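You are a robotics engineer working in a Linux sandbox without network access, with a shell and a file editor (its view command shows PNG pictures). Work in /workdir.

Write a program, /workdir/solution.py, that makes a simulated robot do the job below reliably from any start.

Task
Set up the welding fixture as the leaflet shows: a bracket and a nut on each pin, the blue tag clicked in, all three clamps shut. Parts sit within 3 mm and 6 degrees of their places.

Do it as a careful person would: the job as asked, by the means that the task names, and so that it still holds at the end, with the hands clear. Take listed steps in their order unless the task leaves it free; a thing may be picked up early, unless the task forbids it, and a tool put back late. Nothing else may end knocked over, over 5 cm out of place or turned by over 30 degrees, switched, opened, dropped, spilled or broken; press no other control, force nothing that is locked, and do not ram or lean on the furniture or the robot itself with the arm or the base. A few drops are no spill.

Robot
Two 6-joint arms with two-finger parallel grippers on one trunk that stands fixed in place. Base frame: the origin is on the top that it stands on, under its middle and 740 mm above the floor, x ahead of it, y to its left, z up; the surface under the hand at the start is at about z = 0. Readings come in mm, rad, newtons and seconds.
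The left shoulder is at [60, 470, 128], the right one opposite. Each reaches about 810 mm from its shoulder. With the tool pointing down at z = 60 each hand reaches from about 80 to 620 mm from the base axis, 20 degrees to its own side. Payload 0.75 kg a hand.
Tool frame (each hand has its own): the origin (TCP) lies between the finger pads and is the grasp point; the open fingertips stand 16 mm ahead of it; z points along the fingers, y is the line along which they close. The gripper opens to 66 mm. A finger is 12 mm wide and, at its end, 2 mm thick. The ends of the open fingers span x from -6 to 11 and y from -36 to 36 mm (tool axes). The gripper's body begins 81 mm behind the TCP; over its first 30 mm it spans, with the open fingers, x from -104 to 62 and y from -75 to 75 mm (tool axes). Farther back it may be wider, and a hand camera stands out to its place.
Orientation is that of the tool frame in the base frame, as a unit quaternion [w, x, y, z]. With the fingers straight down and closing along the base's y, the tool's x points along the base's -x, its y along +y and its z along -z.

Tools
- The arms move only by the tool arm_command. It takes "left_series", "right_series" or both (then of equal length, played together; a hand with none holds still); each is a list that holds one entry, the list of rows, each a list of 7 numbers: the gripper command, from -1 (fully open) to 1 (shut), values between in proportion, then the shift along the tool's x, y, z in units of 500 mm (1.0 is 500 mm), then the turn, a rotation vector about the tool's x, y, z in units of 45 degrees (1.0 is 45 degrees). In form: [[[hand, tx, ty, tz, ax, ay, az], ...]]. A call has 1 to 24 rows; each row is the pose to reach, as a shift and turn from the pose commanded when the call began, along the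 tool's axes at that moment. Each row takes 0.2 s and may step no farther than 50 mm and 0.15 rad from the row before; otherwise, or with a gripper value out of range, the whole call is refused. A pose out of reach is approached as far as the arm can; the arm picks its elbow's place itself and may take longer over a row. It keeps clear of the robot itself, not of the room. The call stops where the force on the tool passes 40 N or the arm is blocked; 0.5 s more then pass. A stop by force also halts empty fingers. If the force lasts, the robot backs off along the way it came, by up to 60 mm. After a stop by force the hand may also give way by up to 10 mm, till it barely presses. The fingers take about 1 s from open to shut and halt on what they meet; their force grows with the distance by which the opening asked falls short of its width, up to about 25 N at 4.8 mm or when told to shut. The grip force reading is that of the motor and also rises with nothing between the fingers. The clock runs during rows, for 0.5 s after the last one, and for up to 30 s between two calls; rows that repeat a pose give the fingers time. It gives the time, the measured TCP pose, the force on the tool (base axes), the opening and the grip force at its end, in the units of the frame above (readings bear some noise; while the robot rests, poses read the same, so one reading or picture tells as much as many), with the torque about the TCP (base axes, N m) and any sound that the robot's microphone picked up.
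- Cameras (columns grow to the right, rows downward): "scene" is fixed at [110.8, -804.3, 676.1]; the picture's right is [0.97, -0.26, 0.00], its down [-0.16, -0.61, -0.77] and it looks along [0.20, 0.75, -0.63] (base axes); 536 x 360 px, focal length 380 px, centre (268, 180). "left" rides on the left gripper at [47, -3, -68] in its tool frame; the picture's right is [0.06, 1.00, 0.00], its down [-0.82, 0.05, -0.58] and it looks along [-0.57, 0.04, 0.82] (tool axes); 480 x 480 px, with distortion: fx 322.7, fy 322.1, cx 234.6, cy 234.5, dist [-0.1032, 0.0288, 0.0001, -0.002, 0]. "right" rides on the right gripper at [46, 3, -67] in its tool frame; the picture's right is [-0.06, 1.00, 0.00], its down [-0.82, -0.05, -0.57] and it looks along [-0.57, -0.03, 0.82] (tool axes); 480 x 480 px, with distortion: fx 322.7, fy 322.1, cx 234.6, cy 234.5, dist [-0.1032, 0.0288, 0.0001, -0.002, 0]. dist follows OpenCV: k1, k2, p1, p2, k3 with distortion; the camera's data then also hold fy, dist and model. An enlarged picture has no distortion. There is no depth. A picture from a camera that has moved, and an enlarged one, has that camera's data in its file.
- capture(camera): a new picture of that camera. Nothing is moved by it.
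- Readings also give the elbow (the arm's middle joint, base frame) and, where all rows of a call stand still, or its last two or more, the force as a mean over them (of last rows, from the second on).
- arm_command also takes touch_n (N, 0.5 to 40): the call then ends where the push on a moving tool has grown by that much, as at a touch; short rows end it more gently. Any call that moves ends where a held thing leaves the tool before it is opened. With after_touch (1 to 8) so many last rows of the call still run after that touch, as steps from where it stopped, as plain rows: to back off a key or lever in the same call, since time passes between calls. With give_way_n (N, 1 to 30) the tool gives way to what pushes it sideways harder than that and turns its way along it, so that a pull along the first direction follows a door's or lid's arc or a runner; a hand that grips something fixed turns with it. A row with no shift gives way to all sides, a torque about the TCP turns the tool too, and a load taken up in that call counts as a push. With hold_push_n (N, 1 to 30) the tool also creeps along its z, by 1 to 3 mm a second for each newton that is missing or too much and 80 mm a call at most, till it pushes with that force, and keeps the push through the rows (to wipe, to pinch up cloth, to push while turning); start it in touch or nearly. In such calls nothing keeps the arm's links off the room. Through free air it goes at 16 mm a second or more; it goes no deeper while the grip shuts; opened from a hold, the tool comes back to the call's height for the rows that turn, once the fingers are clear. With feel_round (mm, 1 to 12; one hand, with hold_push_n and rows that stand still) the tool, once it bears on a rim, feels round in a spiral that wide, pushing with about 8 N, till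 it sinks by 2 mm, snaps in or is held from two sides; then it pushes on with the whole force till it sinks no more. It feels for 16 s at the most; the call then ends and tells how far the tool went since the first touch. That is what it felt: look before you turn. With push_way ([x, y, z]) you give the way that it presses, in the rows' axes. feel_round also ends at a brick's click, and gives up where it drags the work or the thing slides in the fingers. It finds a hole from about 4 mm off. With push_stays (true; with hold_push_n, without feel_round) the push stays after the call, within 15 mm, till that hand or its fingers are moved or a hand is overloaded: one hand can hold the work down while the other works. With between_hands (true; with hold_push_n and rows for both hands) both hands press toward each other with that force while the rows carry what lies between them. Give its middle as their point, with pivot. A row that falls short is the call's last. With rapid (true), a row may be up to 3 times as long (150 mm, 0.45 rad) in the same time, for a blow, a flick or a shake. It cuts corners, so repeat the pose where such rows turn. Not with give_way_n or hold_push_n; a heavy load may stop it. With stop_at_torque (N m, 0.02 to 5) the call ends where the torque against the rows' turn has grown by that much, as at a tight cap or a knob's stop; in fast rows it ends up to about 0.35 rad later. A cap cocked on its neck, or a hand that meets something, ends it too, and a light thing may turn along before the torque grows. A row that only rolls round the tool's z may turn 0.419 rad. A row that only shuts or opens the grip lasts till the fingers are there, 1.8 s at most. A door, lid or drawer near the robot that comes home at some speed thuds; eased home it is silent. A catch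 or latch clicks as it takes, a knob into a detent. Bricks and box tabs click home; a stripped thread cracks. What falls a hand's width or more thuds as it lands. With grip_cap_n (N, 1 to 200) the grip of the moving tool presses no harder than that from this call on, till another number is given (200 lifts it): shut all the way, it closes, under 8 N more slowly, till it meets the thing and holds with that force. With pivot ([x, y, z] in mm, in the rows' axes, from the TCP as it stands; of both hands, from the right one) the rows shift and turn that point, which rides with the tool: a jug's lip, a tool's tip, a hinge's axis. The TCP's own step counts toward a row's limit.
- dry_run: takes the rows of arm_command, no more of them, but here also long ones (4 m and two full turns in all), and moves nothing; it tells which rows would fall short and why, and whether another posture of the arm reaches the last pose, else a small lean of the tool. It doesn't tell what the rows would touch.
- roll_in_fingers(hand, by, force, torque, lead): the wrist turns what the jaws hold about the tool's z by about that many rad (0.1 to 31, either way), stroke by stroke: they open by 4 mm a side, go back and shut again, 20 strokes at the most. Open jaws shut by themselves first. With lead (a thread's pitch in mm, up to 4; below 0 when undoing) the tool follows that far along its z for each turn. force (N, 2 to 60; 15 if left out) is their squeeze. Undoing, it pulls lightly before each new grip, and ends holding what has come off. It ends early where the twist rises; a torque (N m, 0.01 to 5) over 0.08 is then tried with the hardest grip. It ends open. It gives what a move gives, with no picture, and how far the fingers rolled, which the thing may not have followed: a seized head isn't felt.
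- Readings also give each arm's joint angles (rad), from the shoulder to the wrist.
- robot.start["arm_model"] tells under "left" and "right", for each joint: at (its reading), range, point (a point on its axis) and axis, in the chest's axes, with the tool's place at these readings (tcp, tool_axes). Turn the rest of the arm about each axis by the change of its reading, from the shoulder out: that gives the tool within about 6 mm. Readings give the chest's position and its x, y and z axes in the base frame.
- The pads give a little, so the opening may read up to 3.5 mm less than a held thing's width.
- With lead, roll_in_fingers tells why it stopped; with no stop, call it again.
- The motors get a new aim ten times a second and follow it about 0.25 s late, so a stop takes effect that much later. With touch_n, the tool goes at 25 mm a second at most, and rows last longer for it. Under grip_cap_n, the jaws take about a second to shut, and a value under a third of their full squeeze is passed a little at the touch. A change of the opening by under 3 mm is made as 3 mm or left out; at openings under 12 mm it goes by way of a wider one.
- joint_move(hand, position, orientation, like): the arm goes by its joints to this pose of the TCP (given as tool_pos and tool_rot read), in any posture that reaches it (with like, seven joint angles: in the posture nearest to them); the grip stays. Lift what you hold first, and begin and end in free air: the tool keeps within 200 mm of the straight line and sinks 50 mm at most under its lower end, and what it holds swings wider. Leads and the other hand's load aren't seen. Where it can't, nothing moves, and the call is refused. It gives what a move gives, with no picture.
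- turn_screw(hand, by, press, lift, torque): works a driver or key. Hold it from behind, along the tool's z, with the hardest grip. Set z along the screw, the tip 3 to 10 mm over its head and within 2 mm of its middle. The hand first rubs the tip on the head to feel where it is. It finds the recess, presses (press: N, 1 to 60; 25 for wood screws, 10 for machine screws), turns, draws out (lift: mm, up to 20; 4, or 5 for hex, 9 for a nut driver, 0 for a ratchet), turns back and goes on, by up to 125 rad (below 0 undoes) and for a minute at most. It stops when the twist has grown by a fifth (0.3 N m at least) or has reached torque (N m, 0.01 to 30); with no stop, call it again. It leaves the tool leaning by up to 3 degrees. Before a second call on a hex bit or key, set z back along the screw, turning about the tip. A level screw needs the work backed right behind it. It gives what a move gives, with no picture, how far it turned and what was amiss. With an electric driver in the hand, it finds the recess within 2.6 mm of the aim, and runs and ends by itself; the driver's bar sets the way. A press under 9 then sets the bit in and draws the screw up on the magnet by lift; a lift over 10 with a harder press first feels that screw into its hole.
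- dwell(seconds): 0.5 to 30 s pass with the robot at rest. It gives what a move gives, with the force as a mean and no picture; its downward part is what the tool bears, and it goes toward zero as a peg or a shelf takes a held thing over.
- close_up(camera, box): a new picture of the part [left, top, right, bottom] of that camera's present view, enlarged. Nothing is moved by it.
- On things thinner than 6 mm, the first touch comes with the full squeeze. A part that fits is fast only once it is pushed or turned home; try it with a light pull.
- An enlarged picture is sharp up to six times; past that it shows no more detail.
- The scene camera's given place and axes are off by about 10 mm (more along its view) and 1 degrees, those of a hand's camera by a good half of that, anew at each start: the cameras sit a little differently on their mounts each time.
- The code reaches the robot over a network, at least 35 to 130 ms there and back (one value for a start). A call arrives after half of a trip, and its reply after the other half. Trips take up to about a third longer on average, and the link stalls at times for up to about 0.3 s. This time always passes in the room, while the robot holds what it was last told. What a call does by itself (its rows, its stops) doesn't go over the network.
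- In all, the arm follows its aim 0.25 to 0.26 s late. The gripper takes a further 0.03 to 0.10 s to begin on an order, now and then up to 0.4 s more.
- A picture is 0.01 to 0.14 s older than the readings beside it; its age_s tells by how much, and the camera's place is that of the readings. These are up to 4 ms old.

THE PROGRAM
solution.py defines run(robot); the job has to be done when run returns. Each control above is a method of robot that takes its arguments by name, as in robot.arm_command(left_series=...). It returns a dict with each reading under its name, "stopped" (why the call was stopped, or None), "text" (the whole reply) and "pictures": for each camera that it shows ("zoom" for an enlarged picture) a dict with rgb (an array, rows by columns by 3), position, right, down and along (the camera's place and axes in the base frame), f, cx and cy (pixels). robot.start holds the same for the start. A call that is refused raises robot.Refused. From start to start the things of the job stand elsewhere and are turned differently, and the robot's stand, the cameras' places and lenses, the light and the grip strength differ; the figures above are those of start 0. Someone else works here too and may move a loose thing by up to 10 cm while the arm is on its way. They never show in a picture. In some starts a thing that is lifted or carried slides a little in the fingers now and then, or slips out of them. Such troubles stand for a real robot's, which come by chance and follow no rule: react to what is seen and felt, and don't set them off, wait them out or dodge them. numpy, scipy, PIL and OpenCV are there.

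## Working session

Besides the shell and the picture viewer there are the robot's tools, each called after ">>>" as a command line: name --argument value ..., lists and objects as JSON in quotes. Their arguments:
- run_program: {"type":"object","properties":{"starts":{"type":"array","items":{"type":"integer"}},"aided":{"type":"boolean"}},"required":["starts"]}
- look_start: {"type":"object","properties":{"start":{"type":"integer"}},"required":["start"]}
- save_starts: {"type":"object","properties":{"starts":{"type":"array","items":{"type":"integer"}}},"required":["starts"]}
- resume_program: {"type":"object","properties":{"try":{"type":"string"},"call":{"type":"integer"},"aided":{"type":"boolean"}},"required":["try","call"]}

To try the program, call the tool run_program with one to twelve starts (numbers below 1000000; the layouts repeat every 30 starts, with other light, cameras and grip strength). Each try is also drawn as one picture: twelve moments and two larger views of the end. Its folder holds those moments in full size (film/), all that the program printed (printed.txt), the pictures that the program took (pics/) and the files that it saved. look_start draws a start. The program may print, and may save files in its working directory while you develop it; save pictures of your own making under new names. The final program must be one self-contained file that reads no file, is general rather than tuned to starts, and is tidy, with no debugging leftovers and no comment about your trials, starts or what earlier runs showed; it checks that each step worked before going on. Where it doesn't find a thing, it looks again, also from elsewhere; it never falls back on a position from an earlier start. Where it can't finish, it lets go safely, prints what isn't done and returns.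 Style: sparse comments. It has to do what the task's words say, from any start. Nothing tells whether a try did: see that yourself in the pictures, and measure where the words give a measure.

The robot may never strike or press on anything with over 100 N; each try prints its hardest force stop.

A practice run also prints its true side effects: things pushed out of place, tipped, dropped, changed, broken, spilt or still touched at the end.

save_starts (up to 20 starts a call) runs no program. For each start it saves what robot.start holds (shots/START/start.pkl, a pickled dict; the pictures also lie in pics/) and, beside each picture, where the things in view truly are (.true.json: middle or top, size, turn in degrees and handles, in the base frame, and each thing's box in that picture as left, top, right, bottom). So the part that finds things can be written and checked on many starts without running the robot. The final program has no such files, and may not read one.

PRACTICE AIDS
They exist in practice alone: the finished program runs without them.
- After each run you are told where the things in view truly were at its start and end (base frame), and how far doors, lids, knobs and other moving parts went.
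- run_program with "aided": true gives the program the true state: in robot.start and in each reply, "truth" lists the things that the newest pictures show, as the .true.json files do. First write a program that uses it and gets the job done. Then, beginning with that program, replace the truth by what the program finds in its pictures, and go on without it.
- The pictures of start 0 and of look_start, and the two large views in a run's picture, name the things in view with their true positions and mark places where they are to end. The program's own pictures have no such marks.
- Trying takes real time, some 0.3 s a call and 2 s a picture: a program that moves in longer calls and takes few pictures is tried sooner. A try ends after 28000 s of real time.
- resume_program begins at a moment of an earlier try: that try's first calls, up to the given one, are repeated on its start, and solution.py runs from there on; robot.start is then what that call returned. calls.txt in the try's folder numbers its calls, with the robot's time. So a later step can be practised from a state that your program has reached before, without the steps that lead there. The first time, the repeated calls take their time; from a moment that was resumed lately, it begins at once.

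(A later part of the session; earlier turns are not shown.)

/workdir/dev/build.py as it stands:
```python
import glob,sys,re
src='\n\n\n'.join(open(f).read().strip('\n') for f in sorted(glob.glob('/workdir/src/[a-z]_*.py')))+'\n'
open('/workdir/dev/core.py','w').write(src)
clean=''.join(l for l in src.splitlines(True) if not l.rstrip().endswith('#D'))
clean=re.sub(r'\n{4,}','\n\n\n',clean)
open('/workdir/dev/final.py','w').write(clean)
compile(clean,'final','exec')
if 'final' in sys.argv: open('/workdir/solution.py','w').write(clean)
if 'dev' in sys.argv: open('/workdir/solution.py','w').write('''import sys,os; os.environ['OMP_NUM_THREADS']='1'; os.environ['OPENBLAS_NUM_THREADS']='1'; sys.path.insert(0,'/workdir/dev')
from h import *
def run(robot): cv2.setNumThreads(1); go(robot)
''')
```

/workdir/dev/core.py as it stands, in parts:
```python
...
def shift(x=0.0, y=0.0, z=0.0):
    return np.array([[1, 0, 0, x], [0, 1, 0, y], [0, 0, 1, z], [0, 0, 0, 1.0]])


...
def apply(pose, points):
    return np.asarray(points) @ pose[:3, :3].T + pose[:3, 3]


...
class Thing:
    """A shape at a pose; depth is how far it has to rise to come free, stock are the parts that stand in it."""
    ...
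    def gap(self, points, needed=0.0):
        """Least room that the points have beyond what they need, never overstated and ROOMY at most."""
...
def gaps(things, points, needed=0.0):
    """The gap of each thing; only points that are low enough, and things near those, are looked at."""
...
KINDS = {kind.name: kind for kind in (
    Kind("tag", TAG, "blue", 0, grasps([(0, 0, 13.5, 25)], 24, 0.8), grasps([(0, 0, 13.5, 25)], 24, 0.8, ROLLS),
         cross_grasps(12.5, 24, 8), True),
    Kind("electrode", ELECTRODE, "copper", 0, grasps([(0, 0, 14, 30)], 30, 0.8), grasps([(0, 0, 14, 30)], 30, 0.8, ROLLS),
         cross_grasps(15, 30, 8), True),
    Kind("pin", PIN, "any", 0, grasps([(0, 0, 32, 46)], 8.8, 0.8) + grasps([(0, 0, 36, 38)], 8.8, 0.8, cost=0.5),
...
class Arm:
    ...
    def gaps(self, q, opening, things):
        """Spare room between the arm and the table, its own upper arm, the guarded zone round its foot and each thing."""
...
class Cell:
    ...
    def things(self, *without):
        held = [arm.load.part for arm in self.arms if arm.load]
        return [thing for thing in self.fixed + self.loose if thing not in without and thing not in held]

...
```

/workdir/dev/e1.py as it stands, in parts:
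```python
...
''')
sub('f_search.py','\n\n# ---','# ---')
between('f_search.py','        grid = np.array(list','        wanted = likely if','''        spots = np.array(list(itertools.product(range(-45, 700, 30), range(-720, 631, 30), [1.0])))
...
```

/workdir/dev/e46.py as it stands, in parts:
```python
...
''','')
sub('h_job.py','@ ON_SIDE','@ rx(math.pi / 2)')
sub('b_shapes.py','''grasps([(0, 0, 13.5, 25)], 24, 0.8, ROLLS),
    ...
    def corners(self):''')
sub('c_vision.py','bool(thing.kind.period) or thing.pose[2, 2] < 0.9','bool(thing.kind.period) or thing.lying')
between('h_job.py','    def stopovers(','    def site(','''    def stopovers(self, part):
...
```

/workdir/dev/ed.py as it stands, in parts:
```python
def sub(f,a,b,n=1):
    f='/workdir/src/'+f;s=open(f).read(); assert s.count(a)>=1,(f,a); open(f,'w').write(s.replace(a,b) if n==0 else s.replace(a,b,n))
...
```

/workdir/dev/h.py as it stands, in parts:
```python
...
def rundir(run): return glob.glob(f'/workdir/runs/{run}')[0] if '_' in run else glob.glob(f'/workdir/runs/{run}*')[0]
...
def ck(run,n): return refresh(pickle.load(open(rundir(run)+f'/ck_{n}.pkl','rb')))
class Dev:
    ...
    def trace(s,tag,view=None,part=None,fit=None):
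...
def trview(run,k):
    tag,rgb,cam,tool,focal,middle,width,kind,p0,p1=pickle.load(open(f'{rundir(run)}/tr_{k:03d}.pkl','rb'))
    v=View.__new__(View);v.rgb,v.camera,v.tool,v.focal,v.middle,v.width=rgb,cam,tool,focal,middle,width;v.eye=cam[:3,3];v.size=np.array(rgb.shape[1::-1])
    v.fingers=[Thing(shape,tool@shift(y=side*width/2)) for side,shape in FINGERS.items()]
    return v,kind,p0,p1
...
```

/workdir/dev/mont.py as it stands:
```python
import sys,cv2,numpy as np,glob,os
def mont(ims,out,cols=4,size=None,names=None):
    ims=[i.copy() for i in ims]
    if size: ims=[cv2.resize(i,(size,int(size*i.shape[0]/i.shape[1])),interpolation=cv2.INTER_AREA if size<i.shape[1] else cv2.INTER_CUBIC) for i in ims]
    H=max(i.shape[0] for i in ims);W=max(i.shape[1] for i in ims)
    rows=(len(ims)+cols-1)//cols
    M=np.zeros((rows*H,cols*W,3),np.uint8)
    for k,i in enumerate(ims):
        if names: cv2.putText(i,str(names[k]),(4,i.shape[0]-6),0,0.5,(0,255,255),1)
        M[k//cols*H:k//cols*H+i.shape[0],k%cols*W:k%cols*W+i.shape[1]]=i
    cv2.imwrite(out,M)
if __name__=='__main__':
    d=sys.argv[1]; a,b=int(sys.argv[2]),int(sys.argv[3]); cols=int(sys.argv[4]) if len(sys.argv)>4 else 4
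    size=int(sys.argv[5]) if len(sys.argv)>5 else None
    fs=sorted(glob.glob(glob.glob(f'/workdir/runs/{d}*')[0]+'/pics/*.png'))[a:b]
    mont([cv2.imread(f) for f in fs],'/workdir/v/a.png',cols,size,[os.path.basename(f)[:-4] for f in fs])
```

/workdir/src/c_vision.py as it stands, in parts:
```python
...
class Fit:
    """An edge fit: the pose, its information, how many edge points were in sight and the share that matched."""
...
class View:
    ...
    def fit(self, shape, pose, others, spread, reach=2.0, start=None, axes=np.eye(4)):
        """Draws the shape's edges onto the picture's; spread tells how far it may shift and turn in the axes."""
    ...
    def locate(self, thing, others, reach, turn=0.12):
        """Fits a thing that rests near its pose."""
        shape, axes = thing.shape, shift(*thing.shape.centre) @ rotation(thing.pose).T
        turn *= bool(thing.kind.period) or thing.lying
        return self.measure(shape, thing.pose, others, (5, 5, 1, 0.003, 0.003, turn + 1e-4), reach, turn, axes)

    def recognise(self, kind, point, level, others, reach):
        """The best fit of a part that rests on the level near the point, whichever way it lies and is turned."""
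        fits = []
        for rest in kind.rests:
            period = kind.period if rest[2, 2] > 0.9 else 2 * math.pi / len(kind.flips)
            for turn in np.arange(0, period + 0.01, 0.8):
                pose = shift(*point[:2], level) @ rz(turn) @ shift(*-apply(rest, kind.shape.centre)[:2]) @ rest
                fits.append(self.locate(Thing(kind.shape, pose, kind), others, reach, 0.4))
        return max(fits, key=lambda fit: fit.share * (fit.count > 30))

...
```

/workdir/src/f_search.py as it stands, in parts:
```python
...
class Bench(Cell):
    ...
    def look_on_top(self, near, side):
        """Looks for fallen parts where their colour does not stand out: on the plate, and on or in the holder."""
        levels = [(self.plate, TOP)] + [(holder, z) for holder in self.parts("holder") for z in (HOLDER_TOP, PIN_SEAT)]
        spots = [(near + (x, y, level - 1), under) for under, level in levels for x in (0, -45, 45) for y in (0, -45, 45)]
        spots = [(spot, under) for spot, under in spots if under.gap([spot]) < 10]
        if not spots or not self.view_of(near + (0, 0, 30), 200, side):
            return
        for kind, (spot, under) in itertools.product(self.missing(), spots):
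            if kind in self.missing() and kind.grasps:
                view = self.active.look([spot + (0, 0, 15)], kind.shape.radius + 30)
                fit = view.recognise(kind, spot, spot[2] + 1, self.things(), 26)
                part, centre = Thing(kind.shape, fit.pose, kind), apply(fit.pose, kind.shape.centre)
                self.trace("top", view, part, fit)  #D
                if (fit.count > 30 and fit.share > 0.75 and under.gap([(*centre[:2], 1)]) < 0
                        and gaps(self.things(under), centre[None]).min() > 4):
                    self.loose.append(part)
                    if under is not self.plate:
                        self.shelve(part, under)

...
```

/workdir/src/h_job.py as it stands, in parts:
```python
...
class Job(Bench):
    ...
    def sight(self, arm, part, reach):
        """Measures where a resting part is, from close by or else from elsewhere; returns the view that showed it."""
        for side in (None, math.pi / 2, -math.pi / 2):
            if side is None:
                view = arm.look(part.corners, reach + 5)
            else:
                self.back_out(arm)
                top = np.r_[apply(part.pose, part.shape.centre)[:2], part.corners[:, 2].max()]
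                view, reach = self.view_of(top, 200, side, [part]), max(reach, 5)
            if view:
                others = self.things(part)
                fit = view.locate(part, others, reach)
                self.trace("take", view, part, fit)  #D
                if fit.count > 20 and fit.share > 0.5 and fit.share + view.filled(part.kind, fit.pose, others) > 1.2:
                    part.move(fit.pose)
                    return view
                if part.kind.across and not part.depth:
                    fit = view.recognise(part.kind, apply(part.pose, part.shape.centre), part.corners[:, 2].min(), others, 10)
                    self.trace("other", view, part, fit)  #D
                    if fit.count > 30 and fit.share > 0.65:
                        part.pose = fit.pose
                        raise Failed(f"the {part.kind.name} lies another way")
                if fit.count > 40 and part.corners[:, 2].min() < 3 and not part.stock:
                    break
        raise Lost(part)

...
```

```bash
cd /workdir/runs; sh(){ awk -v a=$2 -v b=$3 '$1>=a && $1<=b' $1/trace.txt | grep -v -E "ckpt|land|press|down|over" | cut -c1-110; }; echo 19; sh 045_start19 331 345; sh 045_start19 369 440;  echo 27; sh 045_start27 150 190; sh 045_start27 468 513 | tail -22
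```

```text
19
331 trouble: the held thing left the tool
338 #49 search r ['pin']
341 #50 search r ['pin']
369 trouble: the held thing left the tool
376 #59 search r ['pin']
379 #60 search r ['pin']
385 #61 top pin r [0.0 -0.0 0.0 0.0 0.0 0.0] 184 0.34 0.91 x2.5
387 #62 top pin r [0.0 0.0 0.0 0.0 0.0 0.0] 147 0.27 0.99 x2.4
389 #63 top pin r [0.0 0.0 0.0 0.0 0.0 0.0] 179 0.30 0.95 x2.8
391 #64 top pin r [0.0 0.0 0.0 0.0 0.0 0.0] 141 0.24 1.00 x2.7
394 #65 top pin r [0.0 0.0 0.0 0.0 0.0 0.0] 122 0.54 0.91 x2.6
396 #66 top pin r [0.0 0.0 0.0 0.0 0.0 0.0] 75 0.32 0.00 x2.6
398 #67 top pin r [0.0 0.0 0.0 0.0 0.0 0.0] 130 0.32 0.92 x3.0
400 #68 top pin r [0.0 0.0 -0.0 0.0 0.0 0.0] 40 0.30 0.00 x2.9
403 #69 search r ['pin']
406 #70 search r ['pin']
409 #71 search r ['pin']
413 #72 search r ['pin']
418 #73 search l ['pin']
424 #74 top pin r [0.0 0.0 0.0 0.0 0.0 0.0] 174 0.37 1.00 x2.5
427 #75 top pin r [0.0 0.0 0.0 0.0 0.0 0.0] 133 0.33 1.00 x2.1
429 #76 top pin r [0.0 0.0 0.0 0.0 0.0 0.0] 145 0.36 1.00 x2.5
431 #77 top pin r [0.0 -0.0 0.0 0.0 0.0 0.0] 147 0.29 1.00 x2.1
433 #78 top pin r [0.0 0.0 0.0 0.0 0.0 0.0] 124 0.46 1.00 x2.6
435 #79 top pin r [0.0 0.0 0.0 0.0 0.0 0.0] 121 0.26 1.00 x2.3
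437 #80 top pin r [-0.0 -0.0 0.0 0.0 0.0 0.0] 110 0.27 1.00 x2.6
439 #81 top pin r [0.0 0.0 0.0 0.0 0.0 0.0] 40 0.80 1.00 x2.3
439 trouble: no hand can bring the pin to its place
440 trouble: SKIP pin
440 move pin right True 0.41 0
27
155   grip tag [-0.7 0.4 0.6 -0.3 0.3 0.2] 25.8
159 trouble: DROPPED tag 27
160 trouble: stopped in row 12 (left hand): the force on the tool passed its limit at 40 N (the readings are f
168 #15 search l ['tag']
172 #16 search l []
172 move tag left True 0.62 9
176 #17 take tag l [2.0 -0.4 -0.2 0.0 -0.0 0.0] 63 0.43 0.28 x3.1
176 #18 other tag l [-3.3 -13.9 11.9 -69.4 69.2 69.4] 41 0.54 0.00 x3.1
176 trouble: the tag is not where it was
184 #19 search l []
184 move tag left True 0.54 9
187 #20 take tag l [-2.7 -3.5 -0.0 0.0 -0.0 -0.0] 43 0.33 0.00 x3.1
187 #21 other tag l [-12.9 4.8 12.1 16.4 88.9 -16.4] 42 0.45 0.00 x3.1
187 trouble: the tag is not where it was
190 trouble: SKIP tag
190 move electrode right True 0.45 17
468 trouble: the held thing left the tool
475 #105 search r []
475 move pin right True 0.29 0
478 #106 take pin r [-4.1 3.0 -0.2 0.0 -0.0 -0.0] 180 0.38 0.75 x3.4
478 #107 other pin r [20.5 20.6 6.0 102.8 39.6 -102.8] 129 0.52 0.76 x3.4
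478 trouble: the pin is not where it was
485 #108 search r []
489 move pin right True 3.57 46
492 #109 take pin r [-0.2 -2.2 -5.8 -2.3 -0.0 0.0] 126 0.60 0.91 x2.5
495 #110 take pin r [0.9 2.0 1.3 1.8 0.0 0.0] 123 0.57 1.00 x3.4
497   grip pin [0.0 1.1 -0.9 -0.3 0.1 -0.6] 7.5
502 #111 load pin r [4.2 0.4 7.0 0.3 -6.7 -0.0] 113 0.47 0.97 x4.0
502 trouble: the pin is not seen in the fingers
507 #112 load pin r [4.3 0.2 8.2 0.0 -6.4 0.0] 111 0.47 0.97 x4.5
507 trouble: the pin is not seen in the fingers
513 trouble: SKIP pin
```

```bash
cd /workdir/dev; python3 - <<'E'
from h import *
ims=[cv2.imread(f"{rundir(r)}/tr_{k:03d}.jpg") for r,ks in (('045_start19',[59,65,67,78,81]),('045_start27',[16,17,105,106,108,109,111])) for k in ks]
mont(ims,'/workdir/v/a.png',4,400)
E
```

```text
(no output)
```

View /workdir/v/a.png

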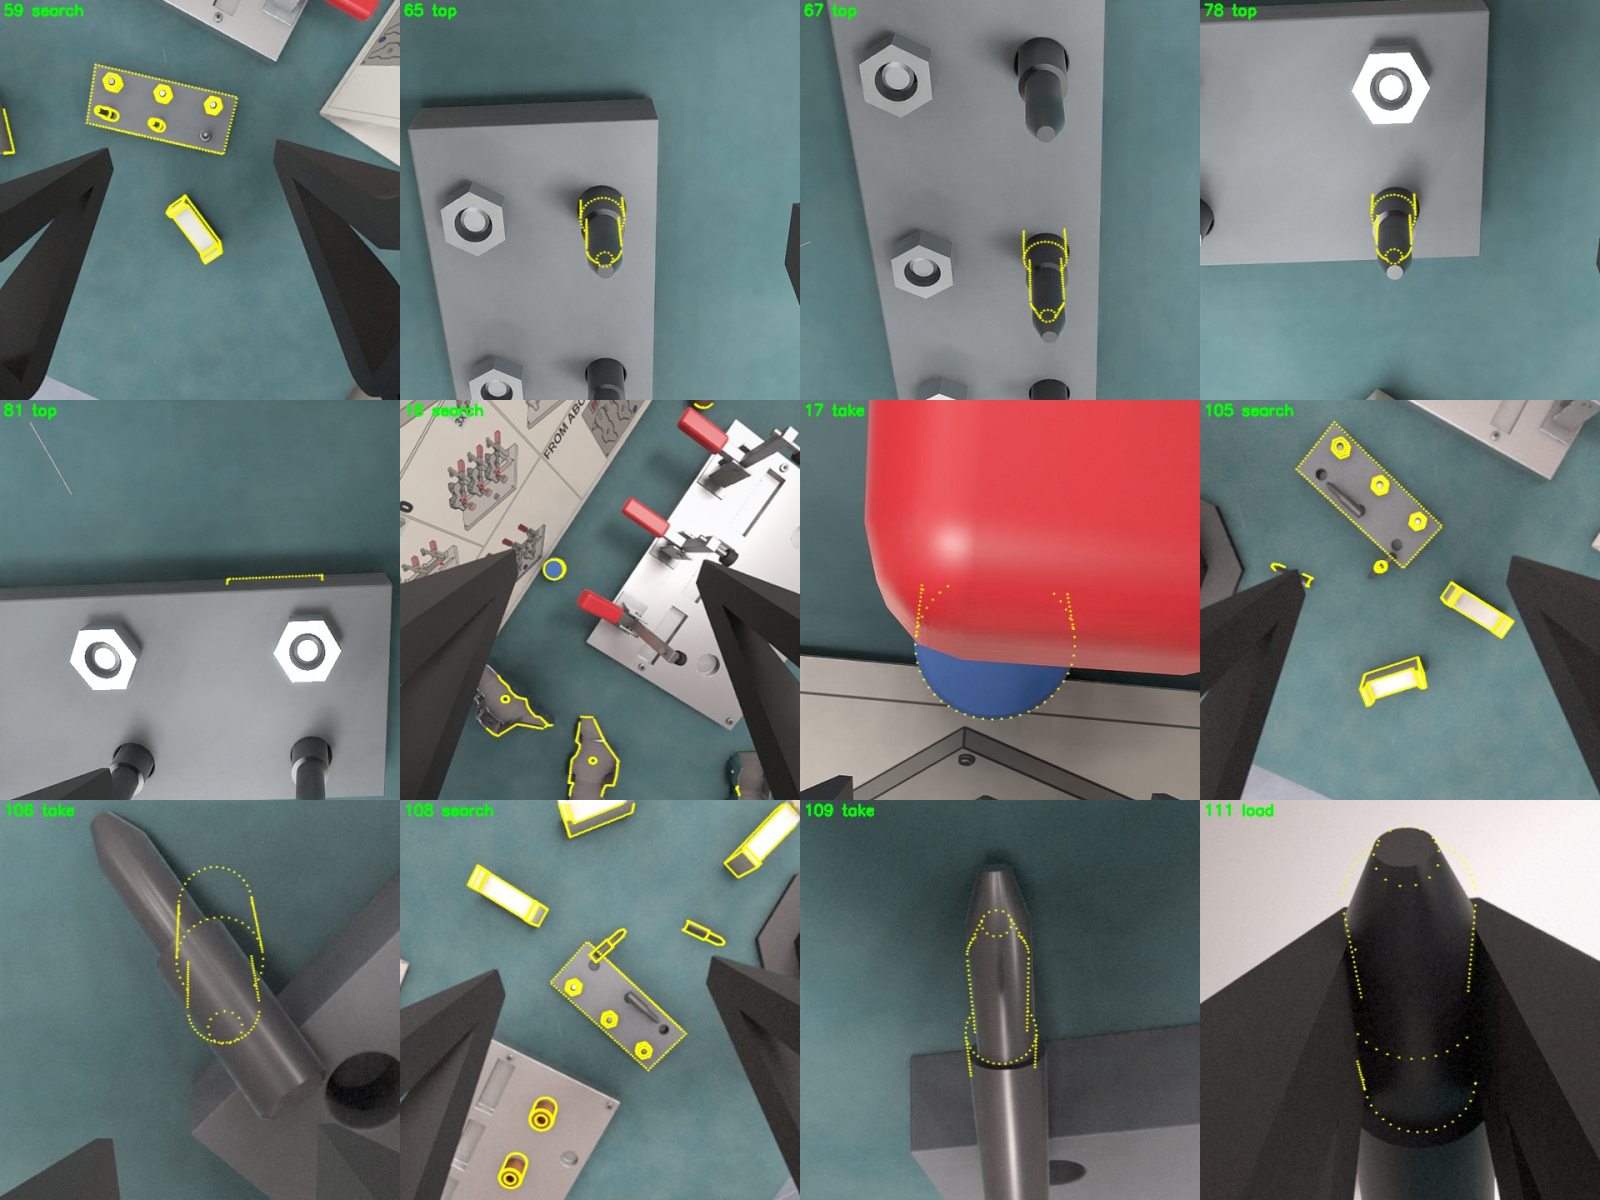

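```bash
cd /workdir/dev; python3 - <<'E'
from ed import *
sub('c_vision.py','''                fits.append(self.locate(Thing(kind.shape, pose, kind), others, reach, 0.4))
        return max(fits, key=lambda fit: fit.share * (fit.count > 30))''','''                pose = self.locate(Thing(kind.shape, pose, kind), others, reach, 0.4).pose
                pose = shift(z=level - apply(pose, kind.cloud)[:, 2].min()) @ pose
                fits.append(self.locate(Thing(kind.shape, pose, kind), others, 6))
        return max([Fit(pose)] + [fit for fit in fits if fit.count > 55], key=lambda fit: fit.share)''')
sub('f_search.py','''                if (fit.count > 30 and fit.share > 0.75 and under.gap([(*centre[:2], 1)]) < 0
                        and gaps(self.things(under), centre[None]).min() > 4):''','''                if fit.share > 0.7 and under.gap([(*centre[:2], 1)]) < 0 and gaps(self.things(under), centre[None]).min() > 4:''')
sub('h_job.py','if fit.count > 30 and fit.share > 0.65:\n                        part.pose = fit.pose','if fit.share > 0.65:\n                        part.pose = fit.pose')
E
python3 build.py dev; python3 - <<'E'
from h import *
import re
for run,ks in (('045_start19',[65,66,67,74,78,79,81]),):
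  cks=[int(l.split()[0]) for l in open(rundir(run)+'/trace.txt') if 'ckpt' in l and int(l.split()[0])>369][0]
  j=ck(run,cks)
  for k in ks:
    v,kind,p0,p1=trview(run,k);near=p0[:3,3]+(12,-9,0)
    for z in (4,20):
        f=v.recognise(KINDS[kind],near,z,j.things(),26);print(k,z,f.count,round(f.share,2),f.pose[:3,2],f.pose[:3,3])
E
grep -E "top (nut|pin)" ../runs/045_start{20,27,5}/trace.txt | awk '{print $1,$2,$4,$(NF-3),$(NF-2)}' | sed 's/..\/runs\/045_start//; s/.trace.txt//' | awk '$NF>0.5' | tr '\n' ';'
```

```text
65 4 122 0.93 [-0. -0.  1.] [ 120.18 -271.64    4.32]
65 20 172 0.43 [ 0. -0.  1.] [ 128.12 -268.94   19.79]
66 4 98 0.35 [ 0.29 -0.96 -0.  ] [ 131.91 -217.74   10.01]
66 20 150 0.27 [0.96 0.29 0.  ] [  89.03 -233.83   26.12]
67 4 0 0.0 [ 0.96 -0.28  0.  ] [  69.58 -264.14   10.  ]
67 20 122 0.3 [-0.97 -0.25  0.  ] [  90.13 -289.03   25.98]
74 4 123 0.84 [0. 0. 1.] [ 120.66 -271.8     4.11]
74 20 173 0.36 [-0. -0.  1.] [ 119.   -262.57   20.14]
78 4 123 0.84 [-0. -0.  1.] [ 120.42 -271.7     4.19]
78 20 173 0.4 [-0. -0.  1.] [ 118.99 -262.71   20.05]
79 4 113 0.45 [-0.  0.  1.] [ 110.82 -230.61    4.13]
79 20 135 0.32 [ 0.14 -0.99  0.  ] [ 115.72 -236.92   26.39]
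81 4 113 0.43 [0. 0. 1.] [ 110.7  -230.51    4.2 ]
81 20 129 0.39 [-0.25  0.97  0.  ] [ 121.51 -271.41   26.22]
20:581 #71 pin 110 0.55;20:607 #80 pin 122 0.86;20:921 #156 nut 124 0.62;20:925 #158 nut 93 1.00;20:929 #160 nut 93 0.99;20:980 #180 nut 93 1.00;27:378 #72 pin 195 0.51;27:1040 #168 nut 124 0.86;5:326 #55 pin 123 0.85;5:398 #77 pin 37 0.95;5:437 #88 pin 123 0.84;5:745 #143 nut 124 0.85;5:775 #149 nut 124 0.98;
```

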